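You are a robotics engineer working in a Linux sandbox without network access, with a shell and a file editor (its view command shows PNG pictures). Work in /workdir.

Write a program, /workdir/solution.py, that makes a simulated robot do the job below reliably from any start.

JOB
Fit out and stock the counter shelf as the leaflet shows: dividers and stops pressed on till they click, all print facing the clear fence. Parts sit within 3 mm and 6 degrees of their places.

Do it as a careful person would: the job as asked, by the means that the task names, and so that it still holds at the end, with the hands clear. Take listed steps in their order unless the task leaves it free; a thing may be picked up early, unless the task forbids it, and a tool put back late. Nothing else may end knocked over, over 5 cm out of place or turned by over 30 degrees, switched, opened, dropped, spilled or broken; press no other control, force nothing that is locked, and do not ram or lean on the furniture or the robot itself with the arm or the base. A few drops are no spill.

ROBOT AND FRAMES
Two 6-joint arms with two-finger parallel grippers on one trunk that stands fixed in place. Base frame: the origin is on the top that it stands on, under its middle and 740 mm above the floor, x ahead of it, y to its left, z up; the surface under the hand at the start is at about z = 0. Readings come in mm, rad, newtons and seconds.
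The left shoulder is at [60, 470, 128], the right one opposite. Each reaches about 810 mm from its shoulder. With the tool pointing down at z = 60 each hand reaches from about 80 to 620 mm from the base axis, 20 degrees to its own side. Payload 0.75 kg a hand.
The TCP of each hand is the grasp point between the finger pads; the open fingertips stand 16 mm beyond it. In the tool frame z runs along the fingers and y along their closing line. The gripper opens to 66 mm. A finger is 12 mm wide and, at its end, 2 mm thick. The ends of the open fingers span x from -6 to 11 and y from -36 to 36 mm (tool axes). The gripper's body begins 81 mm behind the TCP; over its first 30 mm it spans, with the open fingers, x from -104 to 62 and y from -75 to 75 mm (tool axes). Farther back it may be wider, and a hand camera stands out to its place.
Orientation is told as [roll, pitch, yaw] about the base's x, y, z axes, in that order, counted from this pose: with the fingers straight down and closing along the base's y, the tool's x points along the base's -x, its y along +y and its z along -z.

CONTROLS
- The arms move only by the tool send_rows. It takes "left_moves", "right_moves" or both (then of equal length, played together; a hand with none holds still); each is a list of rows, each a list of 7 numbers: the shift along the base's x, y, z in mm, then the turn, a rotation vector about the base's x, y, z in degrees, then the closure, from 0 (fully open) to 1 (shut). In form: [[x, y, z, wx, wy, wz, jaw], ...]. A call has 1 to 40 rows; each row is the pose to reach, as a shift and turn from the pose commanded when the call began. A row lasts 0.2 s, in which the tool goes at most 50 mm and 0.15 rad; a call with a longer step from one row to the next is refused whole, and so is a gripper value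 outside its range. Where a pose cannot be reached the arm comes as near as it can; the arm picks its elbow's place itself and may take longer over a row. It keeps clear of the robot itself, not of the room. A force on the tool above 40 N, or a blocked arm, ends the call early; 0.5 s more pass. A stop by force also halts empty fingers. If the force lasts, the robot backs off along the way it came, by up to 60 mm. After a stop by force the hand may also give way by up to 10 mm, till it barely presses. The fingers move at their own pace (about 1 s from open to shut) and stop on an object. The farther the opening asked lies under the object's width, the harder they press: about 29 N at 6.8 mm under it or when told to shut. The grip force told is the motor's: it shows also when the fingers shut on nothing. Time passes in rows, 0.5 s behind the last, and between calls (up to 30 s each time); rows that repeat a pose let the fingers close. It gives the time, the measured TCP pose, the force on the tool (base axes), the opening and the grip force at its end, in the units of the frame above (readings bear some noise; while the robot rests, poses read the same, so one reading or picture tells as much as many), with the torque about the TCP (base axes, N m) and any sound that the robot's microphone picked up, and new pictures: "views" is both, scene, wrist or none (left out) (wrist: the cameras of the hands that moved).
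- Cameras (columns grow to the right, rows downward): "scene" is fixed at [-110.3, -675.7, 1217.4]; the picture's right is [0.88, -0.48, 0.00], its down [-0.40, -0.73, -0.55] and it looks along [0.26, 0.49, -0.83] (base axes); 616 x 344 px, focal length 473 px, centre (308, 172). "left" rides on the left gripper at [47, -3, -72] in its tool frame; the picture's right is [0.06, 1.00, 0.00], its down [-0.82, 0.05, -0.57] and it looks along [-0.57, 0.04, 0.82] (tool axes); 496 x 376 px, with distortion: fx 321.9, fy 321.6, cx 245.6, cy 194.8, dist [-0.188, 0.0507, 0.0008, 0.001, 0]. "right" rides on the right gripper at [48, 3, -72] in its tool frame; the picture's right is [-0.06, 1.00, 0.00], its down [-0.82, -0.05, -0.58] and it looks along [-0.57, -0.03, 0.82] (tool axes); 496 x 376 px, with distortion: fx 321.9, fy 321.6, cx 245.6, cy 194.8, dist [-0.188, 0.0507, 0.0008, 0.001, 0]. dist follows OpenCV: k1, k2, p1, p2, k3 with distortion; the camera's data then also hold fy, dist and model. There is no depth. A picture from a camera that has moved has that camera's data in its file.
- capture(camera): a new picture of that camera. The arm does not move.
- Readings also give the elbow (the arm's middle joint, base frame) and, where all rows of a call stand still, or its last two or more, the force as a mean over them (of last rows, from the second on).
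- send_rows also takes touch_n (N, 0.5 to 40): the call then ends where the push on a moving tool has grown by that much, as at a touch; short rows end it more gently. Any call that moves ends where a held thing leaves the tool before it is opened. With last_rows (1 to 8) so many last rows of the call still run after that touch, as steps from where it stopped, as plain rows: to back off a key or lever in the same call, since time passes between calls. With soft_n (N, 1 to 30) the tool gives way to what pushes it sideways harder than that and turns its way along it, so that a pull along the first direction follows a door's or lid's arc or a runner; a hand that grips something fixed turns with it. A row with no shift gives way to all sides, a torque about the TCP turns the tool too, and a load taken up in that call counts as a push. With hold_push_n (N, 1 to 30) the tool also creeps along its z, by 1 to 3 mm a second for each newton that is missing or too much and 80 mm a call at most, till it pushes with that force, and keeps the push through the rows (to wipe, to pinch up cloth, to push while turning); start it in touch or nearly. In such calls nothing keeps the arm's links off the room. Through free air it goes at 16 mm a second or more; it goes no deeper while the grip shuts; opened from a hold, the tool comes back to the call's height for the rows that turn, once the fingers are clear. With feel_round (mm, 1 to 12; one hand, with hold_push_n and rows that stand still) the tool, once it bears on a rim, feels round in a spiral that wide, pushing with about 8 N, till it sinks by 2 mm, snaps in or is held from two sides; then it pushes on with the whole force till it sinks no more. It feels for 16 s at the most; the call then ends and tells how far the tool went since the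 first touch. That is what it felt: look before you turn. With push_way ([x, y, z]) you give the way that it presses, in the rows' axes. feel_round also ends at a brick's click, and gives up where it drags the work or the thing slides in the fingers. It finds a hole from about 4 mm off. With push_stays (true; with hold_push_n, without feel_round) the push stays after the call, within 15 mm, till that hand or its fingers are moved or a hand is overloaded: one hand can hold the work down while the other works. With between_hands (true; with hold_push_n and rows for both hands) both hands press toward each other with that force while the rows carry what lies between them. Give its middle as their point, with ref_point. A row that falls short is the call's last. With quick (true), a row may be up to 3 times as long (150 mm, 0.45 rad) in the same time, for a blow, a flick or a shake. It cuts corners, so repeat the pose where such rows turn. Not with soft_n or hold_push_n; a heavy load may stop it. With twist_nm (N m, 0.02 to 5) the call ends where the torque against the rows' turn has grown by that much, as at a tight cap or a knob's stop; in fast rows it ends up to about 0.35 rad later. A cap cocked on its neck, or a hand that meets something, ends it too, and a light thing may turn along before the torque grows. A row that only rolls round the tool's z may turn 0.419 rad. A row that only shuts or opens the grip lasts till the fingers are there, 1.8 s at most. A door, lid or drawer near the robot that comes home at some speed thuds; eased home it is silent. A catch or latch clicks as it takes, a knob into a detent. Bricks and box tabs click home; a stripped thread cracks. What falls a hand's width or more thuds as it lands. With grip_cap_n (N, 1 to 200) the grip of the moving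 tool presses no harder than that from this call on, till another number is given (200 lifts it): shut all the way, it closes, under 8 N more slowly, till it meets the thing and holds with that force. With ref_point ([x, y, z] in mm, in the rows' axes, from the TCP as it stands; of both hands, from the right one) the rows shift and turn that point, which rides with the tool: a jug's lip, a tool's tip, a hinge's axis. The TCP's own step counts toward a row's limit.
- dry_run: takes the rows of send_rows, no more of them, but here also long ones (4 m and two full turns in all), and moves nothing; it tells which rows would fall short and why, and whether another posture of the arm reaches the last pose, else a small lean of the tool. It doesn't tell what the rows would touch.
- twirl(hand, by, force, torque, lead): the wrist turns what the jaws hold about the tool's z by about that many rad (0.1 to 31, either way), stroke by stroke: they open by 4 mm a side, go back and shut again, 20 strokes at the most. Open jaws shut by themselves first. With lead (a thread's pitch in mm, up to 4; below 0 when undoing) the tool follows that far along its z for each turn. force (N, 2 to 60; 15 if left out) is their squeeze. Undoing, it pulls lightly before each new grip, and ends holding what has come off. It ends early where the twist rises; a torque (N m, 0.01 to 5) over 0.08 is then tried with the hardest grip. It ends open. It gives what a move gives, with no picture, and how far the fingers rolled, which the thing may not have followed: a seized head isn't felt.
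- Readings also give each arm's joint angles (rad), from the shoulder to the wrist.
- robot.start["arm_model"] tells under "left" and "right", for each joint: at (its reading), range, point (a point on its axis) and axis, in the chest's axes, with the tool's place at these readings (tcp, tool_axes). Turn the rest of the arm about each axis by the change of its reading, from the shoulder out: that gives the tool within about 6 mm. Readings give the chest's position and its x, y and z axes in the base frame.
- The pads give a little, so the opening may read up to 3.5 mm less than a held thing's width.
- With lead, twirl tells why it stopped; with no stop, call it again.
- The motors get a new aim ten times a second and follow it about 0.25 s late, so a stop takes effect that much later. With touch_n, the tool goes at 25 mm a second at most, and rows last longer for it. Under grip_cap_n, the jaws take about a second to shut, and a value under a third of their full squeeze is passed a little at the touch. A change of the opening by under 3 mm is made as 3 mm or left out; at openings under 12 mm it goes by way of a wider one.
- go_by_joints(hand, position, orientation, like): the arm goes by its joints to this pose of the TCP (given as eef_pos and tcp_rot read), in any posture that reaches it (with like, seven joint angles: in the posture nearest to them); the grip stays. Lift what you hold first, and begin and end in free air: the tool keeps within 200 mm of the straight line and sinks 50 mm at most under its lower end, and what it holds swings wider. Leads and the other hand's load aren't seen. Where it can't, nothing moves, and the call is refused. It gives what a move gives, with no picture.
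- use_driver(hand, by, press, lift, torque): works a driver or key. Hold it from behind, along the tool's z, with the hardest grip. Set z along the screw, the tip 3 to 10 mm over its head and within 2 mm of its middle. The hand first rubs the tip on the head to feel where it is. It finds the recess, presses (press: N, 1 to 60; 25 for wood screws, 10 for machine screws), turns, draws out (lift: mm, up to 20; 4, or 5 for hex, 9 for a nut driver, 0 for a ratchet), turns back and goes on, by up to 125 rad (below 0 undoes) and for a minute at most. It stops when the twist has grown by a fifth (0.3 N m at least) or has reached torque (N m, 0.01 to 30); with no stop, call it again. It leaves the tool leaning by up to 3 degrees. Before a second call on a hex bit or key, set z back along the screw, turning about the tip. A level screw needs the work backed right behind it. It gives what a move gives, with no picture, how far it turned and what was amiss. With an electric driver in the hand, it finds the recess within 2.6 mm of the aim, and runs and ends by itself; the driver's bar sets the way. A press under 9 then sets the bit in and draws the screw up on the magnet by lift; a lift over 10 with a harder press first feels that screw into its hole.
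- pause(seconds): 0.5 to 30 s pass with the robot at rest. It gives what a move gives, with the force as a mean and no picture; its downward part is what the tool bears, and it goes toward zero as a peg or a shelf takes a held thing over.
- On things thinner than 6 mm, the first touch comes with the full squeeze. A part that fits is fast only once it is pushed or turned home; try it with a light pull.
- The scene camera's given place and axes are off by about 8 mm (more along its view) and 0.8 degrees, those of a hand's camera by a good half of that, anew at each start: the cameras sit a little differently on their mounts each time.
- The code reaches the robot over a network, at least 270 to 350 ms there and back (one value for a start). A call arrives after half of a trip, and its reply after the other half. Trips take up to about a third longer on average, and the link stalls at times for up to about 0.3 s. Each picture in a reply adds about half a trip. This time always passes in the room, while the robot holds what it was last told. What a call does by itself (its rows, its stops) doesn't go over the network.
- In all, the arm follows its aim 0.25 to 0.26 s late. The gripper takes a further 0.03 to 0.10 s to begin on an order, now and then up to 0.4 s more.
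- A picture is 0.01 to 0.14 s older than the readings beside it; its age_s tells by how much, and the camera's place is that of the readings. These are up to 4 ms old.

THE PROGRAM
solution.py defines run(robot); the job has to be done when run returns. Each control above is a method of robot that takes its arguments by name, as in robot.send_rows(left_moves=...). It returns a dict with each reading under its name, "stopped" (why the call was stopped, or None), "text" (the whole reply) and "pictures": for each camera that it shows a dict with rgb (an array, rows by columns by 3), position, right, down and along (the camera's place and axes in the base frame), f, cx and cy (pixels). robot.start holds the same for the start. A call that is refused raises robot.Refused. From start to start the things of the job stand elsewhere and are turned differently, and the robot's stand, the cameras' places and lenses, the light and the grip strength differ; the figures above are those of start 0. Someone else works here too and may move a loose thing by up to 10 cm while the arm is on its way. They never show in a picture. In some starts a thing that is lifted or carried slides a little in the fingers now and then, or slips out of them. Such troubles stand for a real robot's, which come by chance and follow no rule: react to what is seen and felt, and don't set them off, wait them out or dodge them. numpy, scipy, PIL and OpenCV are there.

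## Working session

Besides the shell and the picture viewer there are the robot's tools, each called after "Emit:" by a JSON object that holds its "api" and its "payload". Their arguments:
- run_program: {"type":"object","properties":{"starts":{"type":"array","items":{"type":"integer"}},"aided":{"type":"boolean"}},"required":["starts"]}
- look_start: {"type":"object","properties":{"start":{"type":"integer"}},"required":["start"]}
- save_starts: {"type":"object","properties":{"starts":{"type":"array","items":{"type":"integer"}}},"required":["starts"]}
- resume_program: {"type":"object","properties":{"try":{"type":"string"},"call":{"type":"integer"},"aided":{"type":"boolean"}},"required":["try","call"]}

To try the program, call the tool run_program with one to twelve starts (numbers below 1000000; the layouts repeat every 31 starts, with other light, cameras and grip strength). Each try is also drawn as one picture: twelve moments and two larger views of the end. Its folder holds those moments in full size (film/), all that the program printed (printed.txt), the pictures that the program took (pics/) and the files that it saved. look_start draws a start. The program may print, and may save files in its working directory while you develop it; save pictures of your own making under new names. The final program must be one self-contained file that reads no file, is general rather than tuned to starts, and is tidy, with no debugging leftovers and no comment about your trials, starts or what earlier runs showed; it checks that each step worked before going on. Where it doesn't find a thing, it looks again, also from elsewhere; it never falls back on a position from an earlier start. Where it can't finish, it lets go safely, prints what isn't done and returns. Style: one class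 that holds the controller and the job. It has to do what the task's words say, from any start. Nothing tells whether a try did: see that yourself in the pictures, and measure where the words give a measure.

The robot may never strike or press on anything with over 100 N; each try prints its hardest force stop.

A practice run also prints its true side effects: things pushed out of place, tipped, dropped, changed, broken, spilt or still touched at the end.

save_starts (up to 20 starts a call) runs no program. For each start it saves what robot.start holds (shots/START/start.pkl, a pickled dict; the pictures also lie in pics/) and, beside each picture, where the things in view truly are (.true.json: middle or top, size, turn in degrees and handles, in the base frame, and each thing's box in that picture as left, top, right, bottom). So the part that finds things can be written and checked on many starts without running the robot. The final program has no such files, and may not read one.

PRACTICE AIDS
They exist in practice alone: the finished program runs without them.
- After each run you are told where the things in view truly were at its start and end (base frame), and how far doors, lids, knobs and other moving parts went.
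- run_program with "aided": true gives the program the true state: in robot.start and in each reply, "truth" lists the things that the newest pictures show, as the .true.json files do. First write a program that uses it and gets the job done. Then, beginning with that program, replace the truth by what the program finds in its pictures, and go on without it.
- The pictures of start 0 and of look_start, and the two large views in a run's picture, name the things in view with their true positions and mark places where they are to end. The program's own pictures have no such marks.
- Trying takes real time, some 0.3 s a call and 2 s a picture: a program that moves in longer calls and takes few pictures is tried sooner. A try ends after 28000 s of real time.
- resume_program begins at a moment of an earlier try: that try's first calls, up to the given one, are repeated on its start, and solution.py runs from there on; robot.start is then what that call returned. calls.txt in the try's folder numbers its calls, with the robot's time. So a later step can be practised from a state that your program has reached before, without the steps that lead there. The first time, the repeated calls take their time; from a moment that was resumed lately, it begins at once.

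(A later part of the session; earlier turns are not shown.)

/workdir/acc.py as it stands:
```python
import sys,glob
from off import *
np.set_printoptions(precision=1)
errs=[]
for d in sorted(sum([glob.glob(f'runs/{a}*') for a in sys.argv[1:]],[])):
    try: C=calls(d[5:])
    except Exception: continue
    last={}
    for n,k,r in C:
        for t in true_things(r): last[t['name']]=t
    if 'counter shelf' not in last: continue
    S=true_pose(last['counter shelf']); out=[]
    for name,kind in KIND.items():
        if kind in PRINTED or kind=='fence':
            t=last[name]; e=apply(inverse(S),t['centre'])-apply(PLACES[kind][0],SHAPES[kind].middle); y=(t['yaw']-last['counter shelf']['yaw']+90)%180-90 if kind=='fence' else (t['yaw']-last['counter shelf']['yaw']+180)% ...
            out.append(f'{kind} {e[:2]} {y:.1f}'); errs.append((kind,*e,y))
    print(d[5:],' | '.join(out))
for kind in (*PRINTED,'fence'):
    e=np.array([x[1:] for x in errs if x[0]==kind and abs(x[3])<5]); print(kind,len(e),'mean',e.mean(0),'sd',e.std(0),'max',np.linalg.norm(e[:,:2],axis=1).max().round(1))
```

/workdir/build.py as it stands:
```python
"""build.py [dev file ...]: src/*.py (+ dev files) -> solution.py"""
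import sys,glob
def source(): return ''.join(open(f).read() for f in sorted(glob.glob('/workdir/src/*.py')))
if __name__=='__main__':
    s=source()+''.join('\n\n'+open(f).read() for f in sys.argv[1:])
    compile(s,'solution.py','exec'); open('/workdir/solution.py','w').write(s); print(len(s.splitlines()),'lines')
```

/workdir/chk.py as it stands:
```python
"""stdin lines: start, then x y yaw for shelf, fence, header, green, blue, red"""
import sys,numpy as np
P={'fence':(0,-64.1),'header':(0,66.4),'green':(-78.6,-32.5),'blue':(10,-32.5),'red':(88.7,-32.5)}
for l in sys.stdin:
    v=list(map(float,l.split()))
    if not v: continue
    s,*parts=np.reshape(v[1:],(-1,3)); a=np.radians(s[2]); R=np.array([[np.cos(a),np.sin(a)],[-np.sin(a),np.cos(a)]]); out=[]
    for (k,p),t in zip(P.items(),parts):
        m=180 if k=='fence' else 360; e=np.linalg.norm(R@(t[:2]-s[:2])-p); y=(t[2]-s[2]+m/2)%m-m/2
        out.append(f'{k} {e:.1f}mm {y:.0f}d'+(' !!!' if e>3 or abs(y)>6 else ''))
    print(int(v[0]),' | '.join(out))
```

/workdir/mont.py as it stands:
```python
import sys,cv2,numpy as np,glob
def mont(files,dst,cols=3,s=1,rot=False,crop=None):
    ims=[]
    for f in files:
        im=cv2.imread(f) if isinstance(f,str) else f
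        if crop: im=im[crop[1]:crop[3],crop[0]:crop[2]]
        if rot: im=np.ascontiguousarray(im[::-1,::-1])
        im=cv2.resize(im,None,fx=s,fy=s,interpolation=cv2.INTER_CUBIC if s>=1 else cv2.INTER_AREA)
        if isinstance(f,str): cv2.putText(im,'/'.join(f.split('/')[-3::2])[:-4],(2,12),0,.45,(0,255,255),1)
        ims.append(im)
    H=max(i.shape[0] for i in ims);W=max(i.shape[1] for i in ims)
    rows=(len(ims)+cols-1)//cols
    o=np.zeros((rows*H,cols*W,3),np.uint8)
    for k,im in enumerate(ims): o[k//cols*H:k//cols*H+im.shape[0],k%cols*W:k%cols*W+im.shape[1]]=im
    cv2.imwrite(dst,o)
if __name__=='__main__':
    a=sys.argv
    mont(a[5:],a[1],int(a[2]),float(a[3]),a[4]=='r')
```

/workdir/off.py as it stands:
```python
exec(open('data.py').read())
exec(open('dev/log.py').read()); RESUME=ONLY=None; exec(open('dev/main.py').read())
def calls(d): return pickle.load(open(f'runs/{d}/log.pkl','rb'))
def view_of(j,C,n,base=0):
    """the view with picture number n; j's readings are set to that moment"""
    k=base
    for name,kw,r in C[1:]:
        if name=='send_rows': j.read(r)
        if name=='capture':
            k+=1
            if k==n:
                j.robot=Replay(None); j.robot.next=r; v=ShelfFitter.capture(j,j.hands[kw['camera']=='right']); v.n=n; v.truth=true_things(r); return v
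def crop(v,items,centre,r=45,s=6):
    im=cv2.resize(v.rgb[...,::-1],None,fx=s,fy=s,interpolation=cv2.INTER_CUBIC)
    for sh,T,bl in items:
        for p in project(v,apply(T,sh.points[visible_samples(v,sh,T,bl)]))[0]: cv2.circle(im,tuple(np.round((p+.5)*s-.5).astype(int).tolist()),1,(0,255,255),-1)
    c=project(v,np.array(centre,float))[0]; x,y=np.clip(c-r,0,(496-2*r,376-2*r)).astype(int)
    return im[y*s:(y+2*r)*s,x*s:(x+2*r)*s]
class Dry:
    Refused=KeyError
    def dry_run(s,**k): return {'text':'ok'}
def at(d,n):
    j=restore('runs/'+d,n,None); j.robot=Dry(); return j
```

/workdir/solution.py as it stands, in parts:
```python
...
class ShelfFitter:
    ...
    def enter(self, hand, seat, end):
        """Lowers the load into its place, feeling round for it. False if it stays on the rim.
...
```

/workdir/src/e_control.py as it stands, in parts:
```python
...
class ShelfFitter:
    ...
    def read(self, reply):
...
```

```bash
cd /workdir && python3 acc.py 085; for s in 275 272 242 225; do echo $s; grep -E "enter\(.*(89|-79|10) +-32|sits_right\((red|green|blue)" runs/085_start$s/say.txt | head -9 | cut -c1-120; done
```

```text
085_start225 fence [0.  0.1] 0.0 | header [ 0.  -0.8] 0.0 | green [-0.4 -0.5] 0.0 | blue [ 0.  -0.5] 0.0 | red [-0.7 -0.5] 0.0
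085_start242 fence [-1.   0.1] 0.0 | header [-1.  -0.8] 0.0 | green [-0.4  0.5] 0.0 | blue [-1.   0.5] 0.0 | red [-0.7 -0.5] 0.0
085_start272 fence [0.  0.1] 0.0 | header [ 0.  -0.8] 0.0 | green [-0.4 -0.5] 1.0 | blue [0.  0.5] 0.0 | red [0.3 0.5] 0.0
085_start275 fence [0.  0.1] 0.0 | header [0.  1.2] 0.0 | green [ 0.6 -1.5] 0.0 | blue [ 0.  -0.5] 0.0 | red [0.3 0.5] 0.0
green 4 mean [-0.2 -0.5  0.1  0.2] sd [0.4 0.7 0.  0.4] max 1.6
blue 4 mean [-0.2  0.   0.1  0. ] sd [0.4 0.5 0.  0. ] max 1.1
red 4 mean [-0.2  0.   0.6  0. ] sd [0.5 0.5 0.  0. ] max 0.9
header 4 mean [-0.2 -0.3  0.5  0. ] sd [0.4 0.9 0.  0. ] max 1.3
fence 4 mean [-0.2  0.1  0.   0. ] sd [0.4 0.  0.  0. ] max 1.0
275
  enter(right [-79 -32  18] 0) -> True
  sits_right(green [-79 -32  18] ) -> True [ 1.1 -0.7  0.1] true [-78. -34.  52.] yaw 0 tilt 0
  enter(right [ 10 -32  18] 0) -> True
  sits_right(blue [ 10 -32  18] ) -> True [-0.4 -0.7  0.2] true [ 10. -33.  63.] yaw 0 tilt 0
  sits_right(red [ 89 -33  18] ) -> True [ 0.2 -0.7  0.1] true [ 89. -32.  56.] yaw 0 tilt 0
  sits_right(green [-79 -32  18] ) -> True [ 1.9 -0.5  0.1] true [-78. -34.  52.] yaw 0 tilt 0
  sits_right(blue [ 10 -32  18] ) -> True [-0.4 -0.7 -0.1] true [ 10. -33.  63.] yaw 0 tilt 0
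  sits_right(red [ 89 -32  18] ) -> True [ 0.1  0.8 -0.3] true [ 89. -32.  56.] yaw 0 tilt 0
  sits_right(green [-79 -32  18] ) -> True [ 1.4 -0.8  0.4] true [-78. -34.  52.] yaw 0 tilt 0
272
  sits_right(blue [ 10 -33  18] ) -> True [ 1.2 -1.1  0.3] true [ 10. -32.  63.] yaw 0 tilt 0
  sits_right(red [ 89 -33  18] ) -> True [ 0.7 -0.1  0.3] true [ 89. -32.  56.] yaw 0 tilt 0
  sits_right(green [-79 -33  18] ) -> True [ 0.2 -0.4 -0. ] true [-79. -33.  52.] yaw 1 tilt 0
  sits_right(green [-79 -32  18] ) -> True [-0.3 -0.1  0.2] true [-79. -33.  52.] yaw 1 tilt 0
  sits_right(blue [ 10 -32  18] ) -> True [0.1 0.4 0.6] true [ 10. -32.  63.] yaw 0 tilt 0
  sits_right(red [ 89 -32  18] ) -> True [0.6 0.4 0.2] true [ 89. -32.  56.] yaw 0 tilt 0
  sits_right(green [-79 -32  18] ) -> True [-0.1 -0.2  0.7] true [-79. -33.  52.] yaw 1 tilt 0
  sits_right(blue [ 10 -32  18] ) -> True [0.3 0.4 0.4] true [ 10. -32.  63.] yaw 0 tilt 0
  sits_right(red [ 89 -32  18] ) -> True [0.9 0.2 0.3] true [ 89. -32.  56.] yaw 0 tilt 0
242
  enter(right [ 10 -32  18] 0) -> True
  sits_right(blue [ 10 -32  18] ) -> True [-0.4 -0.5  0.3] true [  9. -32.  63.] yaw 0 tilt 0
  enter(right [ 89 -32  18] 0) -> True
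  sits_right(red [ 89 -32  18] ) -> True [-0.4 -1.7  0.4] true [ 88. -33.  56.] yaw 0 tilt 0
  enter(right [-79 -32  18] 0) -> True
  sits_right(green [-79 -32  18] ) -> True [0.4 0.5 0.1] true [-79. -32.  52.] yaw 0 tilt 0
  sits_right(green [-79 -32  18] ) -> True [ 0.   0.8 -0.1] true [-79. -32.  52.] yaw 0 tilt 0
  sits_right(blue [ 10 -32  18] ) -> True [-0.8 -0.3 -0. ] true [  9. -32.  63.] yaw 0 tilt 0
  sits_right(red [ 89 -32  18] ) -> True [-0.2 -0.7 -0.1] true [ 88. -33.  56.] yaw 0 tilt 0
225
  enter(right [ 10 -32  18] 0) -> True
  sits_right(blue [ 10 -32  18] ) -> True [ 0.3 -0.5  0.4] true [ 10. -33.  63.] yaw 0 tilt 0
  sits_right(red [ 89 -33  18] ) -> True [-0.2 -1.6  0.5] true [ 88. -33.  56.] yaw 0 tilt 0
  sits_right(green [-79 -33  18] ) -> True [-0.5  0.1  0.6] true [-79. -33.  52.] yaw 0 tilt 0
  sits_right(green [-79 -32  18] ) -> True [-1.   0.2  0.4] true [-79. -33.  52.] yaw 0 tilt 0
  sits_right(blue [ 10 -32  18] ) -> True [-0.  -0.2  0.1] true [ 10. -33.  63.] yaw 0 tilt 0
  sits_right(red [ 89 -32  18] ) -> True [ 0.  -0.1  0.4] true [ 88. -33.  56.] yaw 0 tilt 0
  sits_right(green [-79 -32  18] ) -> True [-1.  -0.5  0.9] true [-79. -33.  52.] yaw 0 tilt 0
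  sits_right(blue [ 10 -32  18] ) -> True [ 0.2 -0.1  0.5] true [ 10. -33.  63.] yaw 0 tilt 0
```

```bash
cd /workdir && for s in 275 272 242 225; do echo $s $(grep -c "enter(" runs/085_start$s/say.txt) entries, $(grep -c "enter(.*False" runs/085_start$s/say.txt) missed; done; cp -r src src_085 && python3 build.py && cp solution.py final_086.py && awk 'length>120' solution.py | wc -l; python3 -m pyflakes solution.py 2>&1 | head; grep -n -i -E "open\(|pickle|truth|start [0-9]|trial|debug|TODO|imwrite" solution.py | head; grep -n "print(" solution.py; sed -n 1,32p solution.py
```

```text
275 12 entries, 0 missed
272 12 entries, 0 missed
242 13 entries, 1 missed
225 12 entries, 0 missed
2507 lines
0
python3.13: No module named pyflakes
1731:        shape, trials = SHAPES['shelf'], []
1735:                trials.append((fit.score, place @ way))
1736:        if not trials or max(score for score, _ in trials) < .55:
1738:        shelf = max(trials, key=lambda trial: trial[0])[1]
1834:    def read_print(self, thing):
2035:            self.read_print(things[0])
2487:            print(f'Trouble: {trouble}.')
2503:        print(f'Not done: {", ".join(undone)}.' if undone else 'The shelf is fitted out and stocked.')
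"""Fits out and stocks the counter shelf as its leaflet shows.

Lengths are in mm, angles in rad unless they are named degrees; a pose is a 4 x 4 matrix.
"""
import itertools
from types import SimpleNamespace as Record

import cv2
import numpy as np
from scipy.optimize import least_squares
from scipy.linalg import expm, logm
from scipy.spatial.transform import Rotation

HANDS = ('left', 'right')
SIDE = {'left': 1.0, 'right': -1.0}


# ---------------------------------------------------------------- poses

def turn(vector):
    return cv2.Rodrigues(np.asarray(vector, float))[0]


def turn_vector(R):
    return Rotation.from_matrix(R[:3, :3]).as_rotvec()


def pose(R=None, p=(0, 0, 0)):
    T = np.eye(4)
    T[:3, 3] = p
    if R is not None:
        T[:3, :3] = R[:3, :3]
```

```bash
cd /workdir && sed -i 's/shape, trials = SHAPES/shape, matches = SHAPES/; s/trials.append((fit.score/matches.append((fit.score/; s/if not trials or max(score for score, _ in trials)/if not matches or max(score for score, _ in matches)/; s/max(trials, key=lambda trial: trial\[0\])/max(matches, key=lambda match: match[0])/' src/e_control.py && python3 build.py && grep -n -i "trial" solution.py; sed -n 1727,1742p solution.py; grep -n "def matches\|^matches" solution.py; cp solution.py final_086.py; rm -r src_085; cp -r src src_086; md5sum solution.py
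```

```text
2507 lines
            self.views += self.sweep(hand, SECOND_SURVEY)

    def calibrate(self):
        """Finds the shelf and, from how the cameras see it, the errors of both arms."""
        shape, matches = SHAPES['shelf'], []
        for _, place in likely_places('shelf', self.views, 1):
            for view, way in itertools.product(best_views(self.views, shape, place, [], 3), EITHER_WAY):
                fit = best_fit([view], shape, place @ way, view.pose, ROUGH_VIEW, 10, WIDE)
                matches.append((fit.score, place @ way))
        if not matches or max(score for score, _ in matches) < .55:
            return False
        shelf = max(matches, key=lambda match: match[0])[1]
        for hand in self.hands:
            middle = shelf[:3, 3] + UP * DECK
            x, y, _ = middle - hand.model.points[1]
            for azimuth, elevation, distance in SHELF_VIEWS:
d7fcb859fcf17c4059b9086ee83785d1  solution.py
```

Emit:
{"api": "run_program", "payload": {"starts": [276,277,278,279,280,281,282,283,284,285,286,287]}}

```text
start 276: the program ran to its end; ended at 1340 s after 792 calls; force stops 0; side effects: none; picture: runs/086_start276/film.png
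truly, at the start (base frame, mm): counter shelf middle [236.0, -50.0, 19.0], turned -12.0 degrees; front fence middle [454.0, -246.0, 25.0], turned -88.0 degrees; header board middle [502.0, -244.0, 76.0], turned -88.0 degrees; dish bar pack middle [294.0, -414.0, 34.0], turned -110.0 degrees; freshener pack middle [462.0, 31.0, 45.0], turned -51.0 degrees; rose soap pack middle [320.0, -263.0, 38.0], turned 36.0 degrees; lane divider middle [252.0, 106.0, 28.0], turned -65.0 degrees; lane divider middle [283.0, 199.0, 28.0], turned -80.0 degrees; lane divider middle [420.0, 242.0, 28.0], turned -82.0 degrees; lane divider middle [201.0, 301.0, 28.0], turned -76.0 degrees; back stop middle [453.0, 182.0, 6.0], turned 153.0 degrees; back stop middle [396.0, 312.0, 6.0], turned 102.0 degrees; back stop middle [309.0, 326.0, 6.0], turned -99.0 degrees; figure three tile middle [395.0, 443.0, 35.0], turned -90.0 degrees; figure four tile middle [325.0, 467.0, 35.0], turned -90.0 degrees; figure one tile middle [395.0, 491.0, 35.0], turned -90.0 degrees
truly, at the end (base frame, mm): counter shelf middle [274.0, -41.0, 19.0], turned -12.0 degrees; front fence middle [262.0, -104.0, 35.0], turned 168.0 degrees; header board middle [288.0, 23.0, 86.0], turned -12.0 degrees; dish bar pack middle [191.0, -56.0, 52.0], turned -12.0 degrees; freshener pack middle [277.0, -75.0, 63.0], turned -12.0 degrees; rose soap pack middle [354.0, -91.0, 56.0], turned -12.0 degrees; lane divider middle [404.0, -69.0, 46.0], turned -12.0 degrees; lane divider middle [144.0, -14.0, 46.0], turned -12.0 degrees; back stop middle [361.0, -59.0, 39.0], turned -12.0 degrees; back stop middle [198.0, -24.0, 39.0], turned -12.0 degrees; figure five tile middle [325.0, 515.0, 35.0], turned -90.0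 degrees; rupee tile middle [325.0, 563.0, 35.0], turned -90.0 degrees; figure four tile middle [325.0, 467.0, 35.0], turned -90.0 degrees; figure nine tile middle [395.0, 539.0, 35.0], turned -90.0 degrees; figure one tile middle [395.0, 491.0, 35.0], turned -90.0 degrees; figure seven tile middle [395.0, 587.0, 35.0], turned -90.0 degrees
The shelf is fitted out and stocked.

start 277: the program ran to its end; ended at 1423 s after 839 calls; force stops 0; side effects: none; picture: runs/086_start277/film.png
truly, at the start (base frame, mm): counter shelf middle [255.0, 9.0, 19.0], turned 75.0 degrees; front fence middle [402.0, -154.0, 25.0], turned -90.0 degrees; header board middle [450.0, -154.0, 76.0], turned -90.0 degrees; dish bar pack middle [1.0, -147.0, 34.0], turned 22.0 degrees; freshener pack middle [298.0, -330.0, 45.0], turned -107.0 degrees; rose soap pack middle [254.0, -230.0, 38.0], turned 71.0 degrees; lane divider middle [266.0, 255.0, 28.0], turned -90.0 degrees; lane divider middle [133.0, 281.0, 28.0], turned -84.0 degrees; lane divider middle [279.0, 334.0, 28.0], turned -104.0 degrees; lane divider middle [308.0, 404.0, 28.0], turned -87.0 degrees; back stop middle [176.0, 227.0, 6.0], turned -169.0 degrees; back stop middle [215.0, 398.0, 6.0], turned 81.0 degrees; back stop middle [478.0, 386.0, 6.0], turned -136.0 degrees; figure three tile middle [345.0, 543.0, 35.0], turned -90.0 degrees; figure one tile middle [345.0, 591.0, 35.0], turned -90.0 degrees; figure four tile middle [275.0, 567.0, 35.0], turned -90.0 degrees
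truly, at the end (base frame, mm): counter shelf middle [255.0, 9.0, 19.0], turned 75.0 degrees; front fence middle [316.0, -8.0, 35.0], turned -105.0 degrees; header board middle [191.0, 27.0, 86.0], turned 75.0 degrees; dish bar pack middle [266.0, -76.0, 52.0], turned 74.0 degrees; freshener pack middle [289.0, 9.0, 63.0], turned 75.0 degrees; rose soap pack middle [310.0, 86.0, 56.0], turned 74.0 degrees; lane divider middle [220.0, -119.0, 46.0], turned -105.0 degrees; lane divider middle [249.0, -14.0, 46.0], turned 75.0 degrees; lane divider middle [290.0, 137.0, 46.0], turned -106.0 degrees; lane divider middle [267.0, 52.0, 46.0], turned 75.0 degrees; back stop middle [278.0, 95.0, 39.0], turned 74.0 degrees; back stop middle [257.0, 19.0, 39.0], turned 75.0 degrees; back stop middle [233.0, -67.0, 39.0], turned 76.0 degrees; figure three tile middle [345.0, 543.0, 35.0], turned -90.0 degrees; figure four tile middle [275.0, 567.0, 35.0], turned -90.0 degrees; figure one tile middle [345.0, 591.0, 35.0], turned -90.0 degrees
The shelf is fitted out and stocked.

start 278: the program ran to its end; ended at 1521 s after 944 calls; force stops 0; side effects: none; picture: runs/086_start278/film.png
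truly, at the start (base frame, mm): counter shelf middle [225.0, 56.0, 19.0], turned -142.0 degrees; front fence middle [459.0, -162.0, 25.0], turned -94.0 degrees; header board middle [507.0, -165.0, 76.0], turned -94.0 degrees; dish bar pack middle [387.0, -253.0, 34.0], turned -74.0 degrees; freshener pack middle [243.0, -255.0, 45.0], turned -29.0 degrees; rose soap pack middle [176.0, -356.0, 38.0], turned -148.0 degrees; lane divider middle [341.0, 239.0, 28.0], turned -87.0 degrees; lane divider middle [306.0, 287.0, 28.0], turned -102.0 degrees; lane divider middle [341.0, 335.0, 28.0], turned -93.0 degrees; lane divider middle [289.0, 421.0, 28.0], turned -122.0 degrees; back stop middle [133.0, 328.0, 6.0], turned 73.0 degrees; back stop middle [492.0, 156.0, 6.0], turned -32.0 degrees; back stop middle [183.0, 255.0, 6.0], turned -104.0 degrees; figure three tile middle [395.0, 543.0, 35.0], turned -90.0 degrees; panel holder middle [483.0, -163.0, 13.0], turned -94.0 degrees; figure four tile middle [325.0, 567.0, 35.0], turned -90.0 degrees
truly, at the end (base frame, mm): counter shelf middle [225.0, 56.0, 19.0], turned -142.0 degrees; front fence middle [186.0, 107.0, 35.0], turned -142.0 degrees; header board middle [266.0, 4.0, 86.0], turned -142.0 degrees; dish bar pack middle [267.0, 130.0, 52.0], turned -142.0 degrees; freshener pack middle [197.0, 76.0, 63.0], turned -142.0 degrees; rose soap pack middle [136.0, 28.0, 56.0], turned -142.0 degrees; lane divider middle [120.0, -26.0, 46.0], turned 38.0 degrees; lane divider middle [330.0, 137.0, 46.0], turned 38.0 degrees; lane divider middle [190.0, 29.0, 46.0], turned 38.0 degrees; lane divider middle [244.0, 71.0, 46.0], turned -142.0 degrees; back stop middle [288.0, 104.0, 39.0], turned 37.0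 degrees; back stop middle [155.0, 1.0, 39.0], turned -142.0 degrees; back stop middle [218.0, 49.0, 39.0], turned -142.0 degrees; figure four tile middle [325.0, 567.0, 35.0], turned -90.0 degrees; figure three tile middle [395.0, 543.0, 35.0], turned -90.0 degrees; figure five tile middle [325.0, 615.0, 35.0], turned -90.0 degrees
The shelf is fitted out and stocked.

start 279: the program ran to its end; ended at 1395 s after 799 calls; force stops 0; side effects: none; picture: runs/086_start279/film.png
truly, at the start (base frame, mm): counter shelf middle [260.0, -50.0, 19.0], turned -90.0 degrees; front fence middle [407.0, -239.0, 25.0], turned -90.0 degrees; header board middle [455.0, -239.0, 76.0], turned -90.0 degrees; dish bar pack middle [192.0, -293.0, 34.0], turned -169.0 degrees; freshener pack middle [212.0, -371.0, 45.0], turned 14.0 degrees; rose soap pack middle [554.0, -263.0, 38.0], turned 72.0 degrees; lane divider middle [239.0, 160.0, 28.0], turned -88.0 degrees; lane divider middle [186.0, 199.0, 28.0], turned -84.0 degrees; lane divider middle [222.0, 258.0, 28.0], turned -93.0 degrees; lane divider middle [192.0, 328.0, 28.0], turned -96.0 degrees; back stop middle [117.0, 92.0, 6.0], turned -137.0 degrees; back stop middle [328.0, 119.0, 7.0], turned 0.0 degrees; back stop middle [387.0, 283.0, 6.0], turned -18.0 degrees; panel holder middle [431.0, -239.0, 13.0], turned -90.0 degrees; counter shelf leaflet middle [597.0, 58.0, 133.0], turned -90.0 degrees; figure three tile middle [345.0, 443.0, 35.0], turned -90.0 degrees
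truly, at the end (base frame, mm): counter shelf middle [260.0, -50.0, 19.0], turned -90.0 degrees; front fence middle [196.0, -50.0, 35.0], turned -90.0 degrees; header board middle [326.0, -50.0, 86.0], turned -90.0 degrees; dish bar pack middle [228.0, 29.0, 52.0], turned -90.0 degrees; freshener pack middle [228.0, -59.0, 63.0], turned -90.0 degrees; rose soap pack middle [227.0, -139.0, 56.0], turned -90.0 degrees; lane divider middle [260.0, -94.0, 46.0], turned 90.0 degrees; lane divider middle [260.0, 83.0, 46.0], turned -90.0 degrees; lane divider middle [260.0, -183.0, 46.0], turned 90.0 degrees; lane divider middle [260.0, -26.0, 46.0], turned 90.0 degrees; back stop middle [261.0, -60.0, 39.0], turned -89.0 degrees; figure nine tile middle [345.0, 539.0, 35.0], turned -90.0 degrees; figure seven tile middle [345.0, 587.0, 35.0], turned -90.0 degrees; figure holder middle [310.0, 515.0, 8.0], turned -90.0 degrees; top bar middle [435.0, 555.0, 13.0], turned -90.0 degrees; thumb nut middle [190.0, 580.0, 8.0], turned -90.0 degrees
The shelf is fitted out and stocked.

start 280: the program ran to its end; ended at 1438 s after 880 calls; force stops 0; side effects: none; picture: runs/086_start280/film.png
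truly, at the start (base frame, mm): counter shelf middle [289.0, -5.0, 19.0], turned 87.0 degrees; front fence middle [460.0, -142.0, 25.0], turned -89.0 degrees; header board middle [508.0, -142.0, 76.0], turned -89.0 degrees; dish bar pack middle [43.0, -153.0, 34.0], turned 173.0 degrees; freshener pack middle [310.0, -240.0, 45.0], turned -66.0 degrees; rose soap pack middle [153.0, -308.0, 38.0], turned 97.0 degrees; lane divider middle [362.0, 202.0, 28.0], turned -106.0 degrees; lane divider middle [284.0, 254.0, 28.0], turned -93.0 degrees; lane divider middle [295.0, 305.0, 28.0], turned -94.0 degrees; lane divider middle [289.0, 360.0, 28.0], turned -104.0 degrees; back stop middle [112.0, 105.0, 6.0], turned -43.0 degrees; back stop middle [490.0, 306.0, 6.0], turned -57.0 degrees; back stop middle [195.0, 440.0, 6.0], turned -44.0 degrees; figure three tile middle [395.0, 493.0, 35.0], turned -90.0 degrees; figure four tile middle [325.0, 517.0, 35.0], turned -90.0 degrees; figure one tile middle [395.0, 541.0, 35.0], turned -90.0 degrees
truly, at the end (base frame, mm): counter shelf middle [289.0, -5.0, 19.0], turned 87.0 degrees; front fence middle [353.0, -9.0, 35.0], turned -93.0 degrees; header board middle [223.0, -2.0, 86.0], turned 87.0 degrees; dish bar pack middle [318.0, -85.0, 52.0], turned 87.0 degrees; freshener pack middle [322.0, 3.0, 63.0], turned 87.0 degrees; rose soap pack middle [325.0, 82.0, 56.0], turned 87.0 degrees; lane divider middle [296.0, 128.0, 46.0], turned -93.0 degrees; lane divider middle [282.0, -138.0, 46.0], turned -93.0 degrees; lane divider middle [291.0, 39.0, 46.0], turned -93.0 degrees; lane divider middle [288.0, -29.0, 46.0], turned -93.0 degrees; back stop middle [284.0, -83.0, 39.0], turned 88.0 degrees; figure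 four tile middle [325.0, 517.0, 35.0], turned -90.0 degrees; figure five tile middle [325.0, 565.0, 35.0], turned -90.0 degrees; figure three tile middle [395.0, 493.0, 35.0], turned -90.0 degrees; figure one tile middle [395.0, 541.0, 35.0], turned -90.0 degrees; figure nine tile middle [395.0, 589.0, 35.0], turned -90.0 degrees
Trouble: the red is not where it was.
The shelf is fitted out and stocked.

start 281: the program ran to its end; ended at 1794 s after 1058 calls; force stops 0; side effects: none; picture: runs/086_start281/film.png
truly, at the start (base frame, mm): counter shelf middle [141.0, -244.0, 19.0], turned 126.0 degrees; front fence middle [410.0, -440.0, 25.0], turned -90.0 degrees; header board middle [458.0, -440.0, 76.0], turned -90.0 degrees; dish bar pack middle [564.0, -466.0, 34.0], turned 36.0 degrees; freshener pack middle [289.0, -472.0, 45.0], turned 51.0 degrees; rose soap pack middle [195.0, -598.0, 38.0], turned 4.0 degrees; lane divider middle [193.0, -33.0, 28.0], turned -89.0 degrees; lane divider middle [249.0, 5.0, 28.0], turned -97.0 degrees; lane divider middle [286.0, 47.0, 28.0], turned -96.0 degrees; lane divider middle [269.0, 123.0, 28.0], turned -107.0 degrees; back stop middle [334.0, -54.0, 6.0], turned -159.0 degrees; back stop middle [410.0, -229.0, 6.0], turned 75.0 degrees; back stop middle [426.0, -133.0, 6.0], turned 108.0 degrees; figure seven tile middle [345.0, 387.0, 35.0], turned -90.0 degrees; top bar middle [435.0, 355.0, 13.0], turned -90.0 degrees; offer sign leaflet middle [604.0, 510.0, 133.0], turned -90.0 degrees
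truly, at the end (base frame, mm): counter shelf middle [141.0, -244.0, 19.0], turned 126.0 degrees; front fence middle [194.0, -207.0, 35.0], turned -54.0 degrees; header board middle [87.0, -282.0, 86.0], turned 126.0 degrees; dish bar pack middle [212.0, -290.0, 52.0], turned 127.0 degrees; freshener pack middle [161.0, -219.0, 63.0], turned 125.0 degrees; rose soap pack middle [115.0, -151.0, 56.0], turned 126.0 degrees; lane divider middle [115.0, -208.0, 46.0], turned -54.0 degrees; lane divider middle [63.0, -136.0, 46.0], turned -54.0 degrees; lane divider middle [219.0, -352.0, 46.0], turned 125.0 degrees; lane divider middle [155.0, -264.0, 46.0], turned -54.0 degrees; panel holder middle [433.0, -440.0, 13.0], turned -90.0 degrees; offer sign leaflet middle [604.0, 510.0, 133.0], turned -90.0 degrees; figure one tile middle [345.0, 291.0, 35.0], turned -90.0 degrees; top bar middle [435.0, 355.0, 13.0], turned -90.0 degrees; figure holder middle [310.0, 315.0, 8.0], turned -90.0 degrees; figure four tile middle [275.0, 267.0, 35.0], turned -90.0 degrees
Trouble: the header does not go home.
The shelf is fitted out and stocked.

start 282: the program ran to its end; ended at 1473 s after 779 calls; force stops 0; side effects: none; picture: runs/086_start282/film.png
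truly, at the start (base frame, mm): counter shelf middle [215.0, -2.0, 19.0], turned 106.0 degrees; front fence middle [463.0, -203.0, 25.0], turned -91.0 degrees; header board middle [511.0, -204.0, 76.0], turned -91.0 degrees; dish bar pack middle [350.0, -260.0, 34.0], turned -67.0 degrees; freshener pack middle [232.0, -332.0, 45.0], turned 79.0 degrees; rose soap pack middle [144.0, -255.0, 38.0], turned -106.0 degrees; lane divider middle [201.0, 193.0, 28.0], turned -79.0 degrees; lane divider middle [352.0, 216.0, 28.0], turned -110.0 degrees; lane divider middle [172.0, 242.0, 28.0], turned -98.0 degrees; lane divider middle [232.0, 335.0, 28.0], turned -77.0 degrees; back stop middle [442.0, 329.0, 6.0], turned -147.0 degrees; back stop middle [420.0, 90.0, 6.0], turned 14.0 degrees; back stop middle [405.0, -67.0, 6.0], turned -159.0 degrees; panel holder middle [487.0, -203.0, 13.0], turned -91.0 degrees; counter shelf leaflet middle [648.0, 137.0, 133.0], turned -89.0 degrees; figure three tile middle [395.0, 493.0, 35.0], turned -90.0 degrees
truly, at the end (base frame, mm): counter shelf middle [215.0, -2.0, 19.0], turned 106.0 degrees; front fence middle [277.0, 15.0, 35.0], turned -74.0 degrees; header board middle [152.0, -19.0, 86.0], turned 106.0 degrees; dish bar pack middle [267.0, -69.0, 52.0], turned 105.0 degrees; freshener pack middle [243.0, 16.0, 63.0], turned 106.0 degrees; rose soap pack middle [222.0, 93.0, 56.0], turned 106.0 degrees; lane divider middle [203.0, 41.0, 46.0], turned 106.0 degrees; lane divider middle [179.0, 126.0, 46.0], turned -74.0 degrees; lane divider middle [251.0, -130.0, 46.0], turned -74.0 degrees; lane divider middle [222.0, -25.0, 46.0], turned 106.0 degrees; back stop middle [236.0, -78.0, 39.0], turned 106.0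 degrees; back stop middle [212.0, 7.0, 39.0], turned 106.0 degrees; back stop middle [190.0, 83.0, 39.0], turned -74.0 degrees; figure four tile middle [325.0, 517.0, 35.0], turned -90.0 degrees; figure five tile middle [325.0, 565.0, 35.0], turned -90.0 degrees; figure one tile middle [395.0, 541.0, 35.0], turned -90.0 degrees
Trouble: the fence was not lifted.
Trouble: the right hand has not got through.
Trouble: the red does not sit right.
The shelf is fitted out and stocked.

start 283: the program ran to its end; ended at 1426 s after 719 calls; force stops 0; side effects: none; picture: runs/086_start283/film.png
truly, at the start (base frame, mm): counter shelf middle [260.0, 0.0, 19.0], turned -90.0 degrees; front fence middle [415.0, -216.0, 25.0], turned -90.0 degrees; header board middle [463.0, -216.0, 76.0], turned -90.0 degrees; dish bar pack middle [346.0, -312.0, 34.0], turned 113.0 degrees; freshener pack middle [116.0, -179.0, 45.0], turned 161.0 degrees; rose soap pack middle [304.0, -202.0, 38.0], turned -175.0 degrees; lane divider middle [161.0, 215.0, 28.0], turned -88.0 degrees; lane divider middle [244.0, 253.0, 28.0], turned -92.0 degrees; lane divider middle [241.0, 304.0, 28.0], turned -96.0 degrees; lane divider middle [247.0, 383.0, 28.0], turned -81.0 degrees; back stop middle [470.0, 159.0, 6.0], turned 87.0 degrees; back stop middle [97.0, 264.0, 6.0], turned 84.0 degrees; back stop middle [385.0, 183.0, 6.0], turned -145.0 degrees; panel holder middle [439.0, -216.0, 13.0], turned -90.0 degrees; figure three tile middle [345.0, 493.0, 35.0], turned -90.0 degrees; counter shelf leaflet middle [612.0, 118.0, 133.0], turned -91.0 degrees
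truly, at the end (base frame, mm): counter shelf middle [260.0, 0.0, 19.0], turned -90.0 degrees; front fence middle [196.0, 0.0, 35.0], turned 90.0 degrees; header board middle [324.0, 0.0, 86.0], turned -90.0 degrees; dish bar pack middle [227.0, 77.0, 52.0], turned -90.0 degrees; freshener pack middle [228.0, -10.0, 63.0], turned -90.0 degrees; rose soap pack middle [228.0, -89.0, 56.0], turned -90.0 degrees; lane divider middle [260.0, -44.0, 46.0], turned -90.0 degrees; lane divider middle [260.0, -133.0, 46.0], turned 90.0 degrees; lane divider middle [260.0, 133.0, 46.0], turned 90.0 degrees; lane divider middle [260.0, 24.0, 46.0], turned -90.0 degrees; back stop middle [261.0, 79.0, 39.0], turned -90.0 degrees; figure one tile middle [345.0, 541.0, 35.0], turned -90.0 degrees; figure three tile middle [345.0, 493.0, 35.0], turned -90.0 degrees; figure four tile middle [275.0, 517.0, 35.0], turned -90.0 degrees; figure nine tile middle [345.0, 589.0, 35.0], turned -90.0 degrees; figure five tile middle [275.0, 565.0, 35.0], turned -90.0 degrees
Trouble: the right hand has not got through.
The shelf is fitted out and stocked.

start 284: the program ran to its end; ended at 1369 s after 758 calls; force stops 0; side effects: none; picture: runs/086_start284/film.png
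truly, at the start (base frame, mm): counter shelf middle [217.0, -178.0, 19.0], turned -144.0 degrees; front fence middle [428.0, -311.0, 25.0], turned -92.0 degrees; header board middle [476.0, -313.0, 76.0], turned -92.0 degrees; dish bar pack middle [341.0, -405.0, 34.0], turned 71.0 degrees; freshener pack middle [201.0, -405.0, 45.0], turned 14.0 degrees; rose soap pack middle [337.0, -614.0, 38.0], turned -142.0 degrees; lane divider middle [294.0, 8.0, 28.0], turned -88.0 degrees; lane divider middle [286.0, 48.0, 28.0], turned -96.0 degrees; lane divider middle [282.0, 102.0, 28.0], turned -92.0 degrees; lane divider middle [228.0, 145.0, 28.0], turned -104.0 degrees; back stop middle [426.0, 180.0, 6.0], turned -30.0 degrees; back stop middle [423.0, 78.0, 6.0], turned -90.0 degrees; panel holder middle [452.0, -312.0, 13.0], turned -92.0 degrees; figure three tile middle [395.0, 293.0, 35.0], turned -90.0 degrees; figure four tile middle [325.0, 317.0, 35.0], turned -90.0 degrees; counter shelf leaflet middle [647.0, -131.0, 133.0], turned -88.0 degrees
truly, at the end (base frame, mm): counter shelf middle [217.0, -178.0, 19.0], turned -144.0 degrees; front fence middle [180.0, -126.0, 35.0], turned 36.0 degrees; header board middle [256.0, -231.0, 86.0], turned -144.0 degrees; dish bar pack middle [261.0, -104.0, 52.0], turned -144.0 degrees; freshener pack middle [190.0, -156.0, 63.0], turned -144.0 degrees; rose soap pack middle [127.0, -203.0, 56.0], turned -145.0 degrees; lane divider middle [110.0, -256.0, 46.0], turned 36.0 degrees; lane divider middle [181.0, -204.0, 46.0], turned 36.0 degrees; lane divider middle [237.0, -164.0, 46.0], turned 36.0 degrees; lane divider middle [324.0, -100.0, 46.0], turned 36.0 degrees; figure seven tile middle [395.0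, 437.0, 35.0], turned -90.0 degrees; rupee tile middle [325.0, 413.0, 35.0], turned -90.0 degrees; figure nine tile middle [395.0, 389.0, 35.0], turned -90.0 degrees; figure five tile middle [325.0, 365.0, 35.0], turned -90.0 degrees; sign foot middle [305.0, 620.0, 20.0], turned -90.0 degrees; thumb nut middle [240.0, 430.0, 8.0], turned -90.0 degrees
Trouble: the left hand has not got through.
The shelf is fitted out and stocked.

start 285: the program ran to its end; ended at 1320 s after 734 calls; force stops 0; side effects: none; picture: runs/086_start285/film.png
truly, at the start (base frame, mm): counter shelf middle [260.0, -7.0, 19.0], turned -99.0 degrees; front fence middle [455.0, -212.0, 25.0], turned -95.0 degrees; header board middle [503.0, -216.0, 76.0], turned -95.0 degrees; dish bar pack middle [327.0, -414.0, 34.0], turned 95.0 degrees; freshener pack middle [352.0, -230.0, 45.0], turned -136.0 degrees; rose soap pack middle [142.0, -312.0, 38.0], turned 10.0 degrees; lane divider middle [326.0, 195.0, 28.0], turned -90.0 degrees; lane divider middle [239.0, 240.0, 28.0], turned -99.0 degrees; lane divider middle [312.0, 299.0, 28.0], turned -93.0 degrees; lane divider middle [311.0, 352.0, 28.0], turned -92.0 degrees; back stop middle [506.0, 94.0, 6.0], turned -14.0 degrees; back stop middle [198.0, 391.0, 6.0], turned 61.0 degrees; back stop middle [437.0, 85.0, 6.0], turned 156.0 degrees; panel holder middle [479.0, -214.0, 13.0], turned -95.0 degrees; figure three tile middle [395.0, 493.0, 35.0], turned -90.0 degrees; figure four tile middle [325.0, 517.0, 35.0], turned -90.0 degrees
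truly, at the end (base frame, mm): counter shelf middle [260.0, -7.0, 19.0], turned -99.0 degrees; front fence middle [197.0, 3.0, 35.0], turned -99.0 degrees; header board middle [325.0, -17.0, 86.0], turned -99.0 degrees; dish bar pack middle [240.0, 76.0, 52.0], turned -99.0 degrees; freshener pack middle [226.0, -11.0, 63.0], turned -99.0 degrees; rose soap pack middle [215.0, -89.0, 56.0], turned -99.0 degrees; lane divider middle [239.0, -138.0, 46.0], turned -99.0 degrees; lane divider middle [253.0, -51.0, 46.0], turned 81.0 degrees; lane divider middle [281.0, 124.0, 46.0], turned 81.0 degrees; lane divider middle [264.0, 17.0, 46.0], turned 81.0 degrees; back stop middle [259.0, -17.0, 39.0], turned -99.0 degrees; figure four tile middle [325.0, 517.0, 35.0], turned -90.0 degrees; figure five tile middle [325.0, 565.0, 35.0], turned -90.0 degrees; figure three tile middle [395.0, 493.0, 35.0], turned -90.0 degrees; figure one tile middle [395.0, 541.0, 35.0], turned -90.0 degrees; rupee tile middle [325.0, 613.0, 35.0], turned -90.0 degrees
The shelf is fitted out and stocked.

start 286: the program ran to its end; ended at 1408 s after 810 calls; force stops 0; side effects: none; picture: runs/086_start286/film.png
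truly, at the start (base frame, mm): counter shelf middle [310.0, -100.0, 19.0], turned -90.0 degrees; front fence middle [465.0, -324.0, 25.0], turned -95.0 degrees; header board middle [513.0, -328.0, 76.0], turned -95.0 degrees; dish bar pack middle [375.0, -359.0, 34.0], turned -73.0 degrees; freshener pack middle [178.0, -310.0, 45.0], turned 70.0 degrees; rose soap pack middle [261.0, -442.0, 38.0], turned -105.0 degrees; lane divider middle [368.0, 105.0, 28.0], turned -95.0 degrees; lane divider middle [227.0, 128.0, 28.0], turned -94.0 degrees; lane divider middle [415.0, 224.0, 28.0], turned -123.0 degrees; lane divider middle [152.0, 237.0, 28.0], turned -62.0 degrees; back stop middle [251.0, 352.0, 6.0], turned 130.0 degrees; back stop middle [500.0, 107.0, 6.0], turned -54.0 degrees; back stop middle [468.0, -32.0, 6.0], turned -163.0 degrees; panel holder middle [489.0, -326.0, 13.0], turned -95.0 degrees; counter shelf leaflet middle [659.0, -39.0, 133.0], turned -90.0 degrees; figure three tile middle [395.0, 393.0, 35.0], turned -90.0 degrees
truly, at the end (base frame, mm): counter shelf middle [310.0, -100.0, 19.0], turned -90.0 degrees; front fence middle [246.0, -101.0, 35.0], turned -90.0 degrees; header board middle [376.0, -100.0, 86.0], turned -90.0 degrees; dish bar pack middle [277.0, -22.0, 52.0], turned -90.0 degrees; freshener pack middle [278.0, -109.0, 63.0], turned -90.0 degrees; rose soap pack middle [277.0, -188.0, 56.0], turned -90.0 degrees; lane divider middle [310.0, -233.0, 46.0], turned 90.0 degrees; lane divider middle [310.0, -144.0, 46.0], turned 90.0 degrees; lane divider middle [310.0, 33.0, 46.0], turned 90.0 degrees; lane divider middle [310.0, -76.0, 46.0], turned 90.0 degrees; back stop middle [311.0, -21.0, 39.0], turned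 90.0 degrees; rupee tile middle [325.0, 513.0, 35.0], turned -90.0 degrees; figure five tile middle [325.0, 465.0, 35.0], turned -90.0 degrees; figure seven tile middle [395.0, 537.0, 35.0], turned -90.0 degrees; figure nine tile middle [395.0, 489.0, 35.0], turned -90.0 degrees; figure four tile middle [325.0, 417.0, 35.0], turned -90.0 degrees
Trouble: the place of the stop is blocked.
Trouble: the right hand has not got through.
The shelf is fitted out and stocked.

start 287: the program ran to its end; ended at 1471 s after 865 calls; force stops 0; side effects: none; picture: runs/086_start287/film.png
truly, at the start (base frame, mm): counter shelf middle [260.0, -100.0, 19.0], turned -90.0 degrees; front fence middle [393.0, -268.0, 25.0], turned -99.0 degrees; header board middle [440.0, -276.0, 76.0], turned -99.0 degrees; dish bar pack middle [108.0, -193.0, 34.0], turned 80.0 degrees; freshener pack middle [127.0, -322.0, 45.0], turned -39.0 degrees; rose soap pack middle [277.0, -508.0, 38.0], turned -79.0 degrees; lane divider middle [192.0, 93.0, 28.0], turned -65.0 degrees; lane divider middle [342.0, 143.0, 28.0], turned -71.0 degrees; lane divider middle [265.0, 193.0, 28.0], turned -86.0 degrees; lane divider middle [258.0, 274.0, 28.0], turned -99.0 degrees; back stop middle [104.0, 186.0, 6.0], turned 130.0 degrees; back stop middle [394.0, -71.0, 6.0], turned -160.0 degrees; back stop middle [433.0, 255.0, 6.0], turned -136.0 degrees; figure three tile middle [345.0, 393.0, 35.0], turned -90.0 degrees; figure four tile middle [275.0, 417.0, 35.0], turned -90.0 degrees; figure one tile middle [345.0, 441.0, 35.0], turned -90.0 degrees
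truly, at the end (base frame, mm): counter shelf middle [260.0, -100.0, 19.0], turned -90.0 degrees; front fence middle [196.0, -100.0, 35.0], turned -90.0 degrees; header board middle [326.0, -100.0, 86.0], turned -90.0 degrees; dish bar pack middle [227.0, -21.0, 52.0], turned -90.0 degrees; freshener pack middle [226.0, -110.0, 63.0], turned -91.0 degrees; rose soap pack middle [228.0, -187.0, 56.0], turned -91.0 degrees; lane divider middle [260.0, 33.0, 46.0], turned -90.0 degrees; lane divider middle [260.0, -233.0, 46.0], turned 90.0 degrees; lane divider middle [260.0, -144.0, 46.0], turned 90.0 degrees; lane divider middle [260.0, -76.0, 46.0], turned -90.0 degrees; back stop middle [261.0, -21.0, 39.0], turned -90.0 degrees; figure seven tile middle [345.0, 537.0, 35.0], turned -90.0 degrees; figure nine tile middle [345.0, 489.0, 35.0], turned -90.0 degrees; rupee tile middle [275.0, 513.0, 35.0], turned -90.0 degrees; figure one tile middle [345.0, 441.0, 35.0], turned -90.0 degrees; figure five tile middle [275.0, 465.0, 35.0], turned -90.0 degrees
Trouble: the green is not where it was.
The shelf is fitted out and stocked.
```

```bash
cd /workdir && python3 chk.py <<'E'
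276 274 -41 -12 262 -104 168 288 23 -12 191 -56 -12 277 -75 -12 354 -91 -12
277 255 9 75 316 -8 -105 191 27 75 266 -76 74 289 9 75 310 86 74
278 225 56 -142 186 107 -142 266 4 -142 267 130 -142 197 76 -142 136 28 -142
279 260 -50 -90 196 -50 -90 326 -50 -90 228 29 -90 228 -59 -90 227 -139 -90
280 289 -5 87 353 -9 -93 223 -2 87 318 -85 87 322 3 87 325 82 87
281 141 -244 126 194 -207 -54 87 -282 126 212 -290 127 161 -219 125 115 -151 126
282 215 -2 106 277 15 -74 152 -19 106 267 -69 105 243 16 106 222 93 106
283 260 0 -90 196 0 90 324 0 -90 227 77 -90 228 -10 -90 228 -89 -90
284 217 -178 -144 180 -126 36 256 -231 -144 261 -104 -144 190 -156 -144 127 -203 -145
285 260 -7 -99 197 3 -99 325 -17 -99 240 76 -99 226 -11 -99 215 -89 -99
286 310 -100 -90 246 -101 -90 376 -100 -90 277 -22 -90 278 -109 -90 277 -188 -90
287 260 -100 -90 196 -100 -90 326 -100 -90 227 -21 -90 226 -110 -91 228 -187 -91
E
for s in 276 277 278 279 280 281 282 283 284 285 286 287; do echo $s $(grep -c -i "thud" runs/086_start$s/calls.txt) $(grep -c -i "click" runs/086_start$s/calls.txt); done; head -5 runs/086_start282/calls.txt | cut -c1-200; ls runs/086_start282 runs/086_start282/film; md5sum solution.py final_086.py
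```

```text
276 fence 1.4mm 0d | header 1.0mm 0d | green 0.8mm 0d | blue 0.1mm 0d | red 0.2mm 0d
277 fence 1.0mm 0d | header 0.8mm 0d | green 0.7mm -1d | blue 1.2mm 0d | red 0.7mm -1d
278 fence 0.7mm 0d | header 0.3mm 0d | green 0.1mm 0d | blue 0.6mm 0d | red 1.3mm 0d
279 fence 0.1mm 0d | header 0.4mm 0d | green 0.6mm 0d | blue 1.1mm 0d | red 0.6mm 0d
280 fence 0.6mm 0d | header 0.6mm 0d | green 0.7mm 0d | blue 0.3mm 0d | red 1.1mm 0d
281 fence 1.3mm 0d | header 1.1mm 0d | green 2.1mm 1d | blue 2.2mm -1d | red 2.1mm 0d
282 fence 0.8mm 0d | header 1.5mm 0d | green 1.0mm -1d | blue 0.7mm 0d | red 0.8mm 0d
283 fence 0.1mm 0d | header 2.4mm 0d | green 1.7mm 0d | blue 0.5mm 0d | red 0.6mm 0d
284 fence 0.7mm 0d | header 0.7mm 0d | green 1.6mm 0d | blue 1.6mm 0d | red 1.2mm -1d
285 fence 0.3mm 0d | header 0.7mm 0d | green 0.3mm 0d | blue 0.9mm 0d | red 1.1mm 0d
286 fence 1.0mm 0d | header 0.4mm 0d | green 0.8mm 0d | blue 1.1mm 0d | red 0.9mm 0d
287 fence 0.1mm 0d | header 0.4mm 0d | green 0.6mm 0d | blue 1.5mm -1d | red 1.8mm -1d
276 0 0
277 0 0
278 0 0
279 0 0
280 0 0
281 0 0
282 0 0
283 0 0
284 0 0
285 0 0
286 0 0
287 0 0
1 2.7 s send_rows
2 6.4 s send_rows
3 8.2 s send_rows
4 8.6 s capture
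5 11.1 s send_rows
runs/086_start282:
calls.txt
film
film.png
pics
printed.txt
solution.py

runs/086_start282/film:
00_0s.png
01_40s.png
02_96s.png
03_145s.png
04_222s.png
05_354s.png
06_492s.png
07_753s.png
08_888s.png
09_1038s.png
10_1279s.png
11_1473s.png
d7fcb859fcf17c4059b9086ee83785d1  solution.py
d7fcb859fcf17c4059b9086ee83785d1  final_086.py
```

```bash
cd /workdir && python3 - <<'E'
import glob,cv2,numpy as np
exec(open('data.py').read())
import json
S={276:(274,-41),277:(255,9),278:(225,56),279:(260,-50),280:(289,-5),281:(141,-244),282:(215,-2),283:(260,0),284:(217,-178),285:(260,-7),286:(310,-100),287:(260,-100)}
print(cv2.imread(sorted(glob.glob('runs/086_start282/film/*'))[-1]).shape, cv2.imread('runs/086_start282/film.png').shape)
for s in (282,284,276): print(s,sorted(glob.glob(f'runs/086_start{s}/pics/*.png'))[-6:])
E
```

```text
(400, 640, 3) (1000, 1280, 3)
282 ['runs/086_start282/pics/825_left.png', 'runs/086_start282/pics/826_right.png', 'runs/086_start282/pics/829_left.png', 'runs/086_start282/pics/833_right.png', 'runs/086_start282/pics/836_left.png', 'runs/086_start282/pics/838_left.png']
284 ['runs/086_start284/pics/804_left.png', 'runs/086_start284/pics/805_right.png', 'runs/086_start284/pics/810_right.png', 'runs/086_start284/pics/812_right.png', 'runs/086_start284/pics/815_right.png', 'runs/086_start284/pics/817_right.png']
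276 ['runs/086_start276/pics/837_left.png', 'runs/086_start276/pics/838_right.png', 'runs/086_start276/pics/842_right.png', 'runs/086_start276/pics/844_right.png', 'runs/086_start276/pics/846_right.png', 'runs/086_start276/pics/849_right.png']
```

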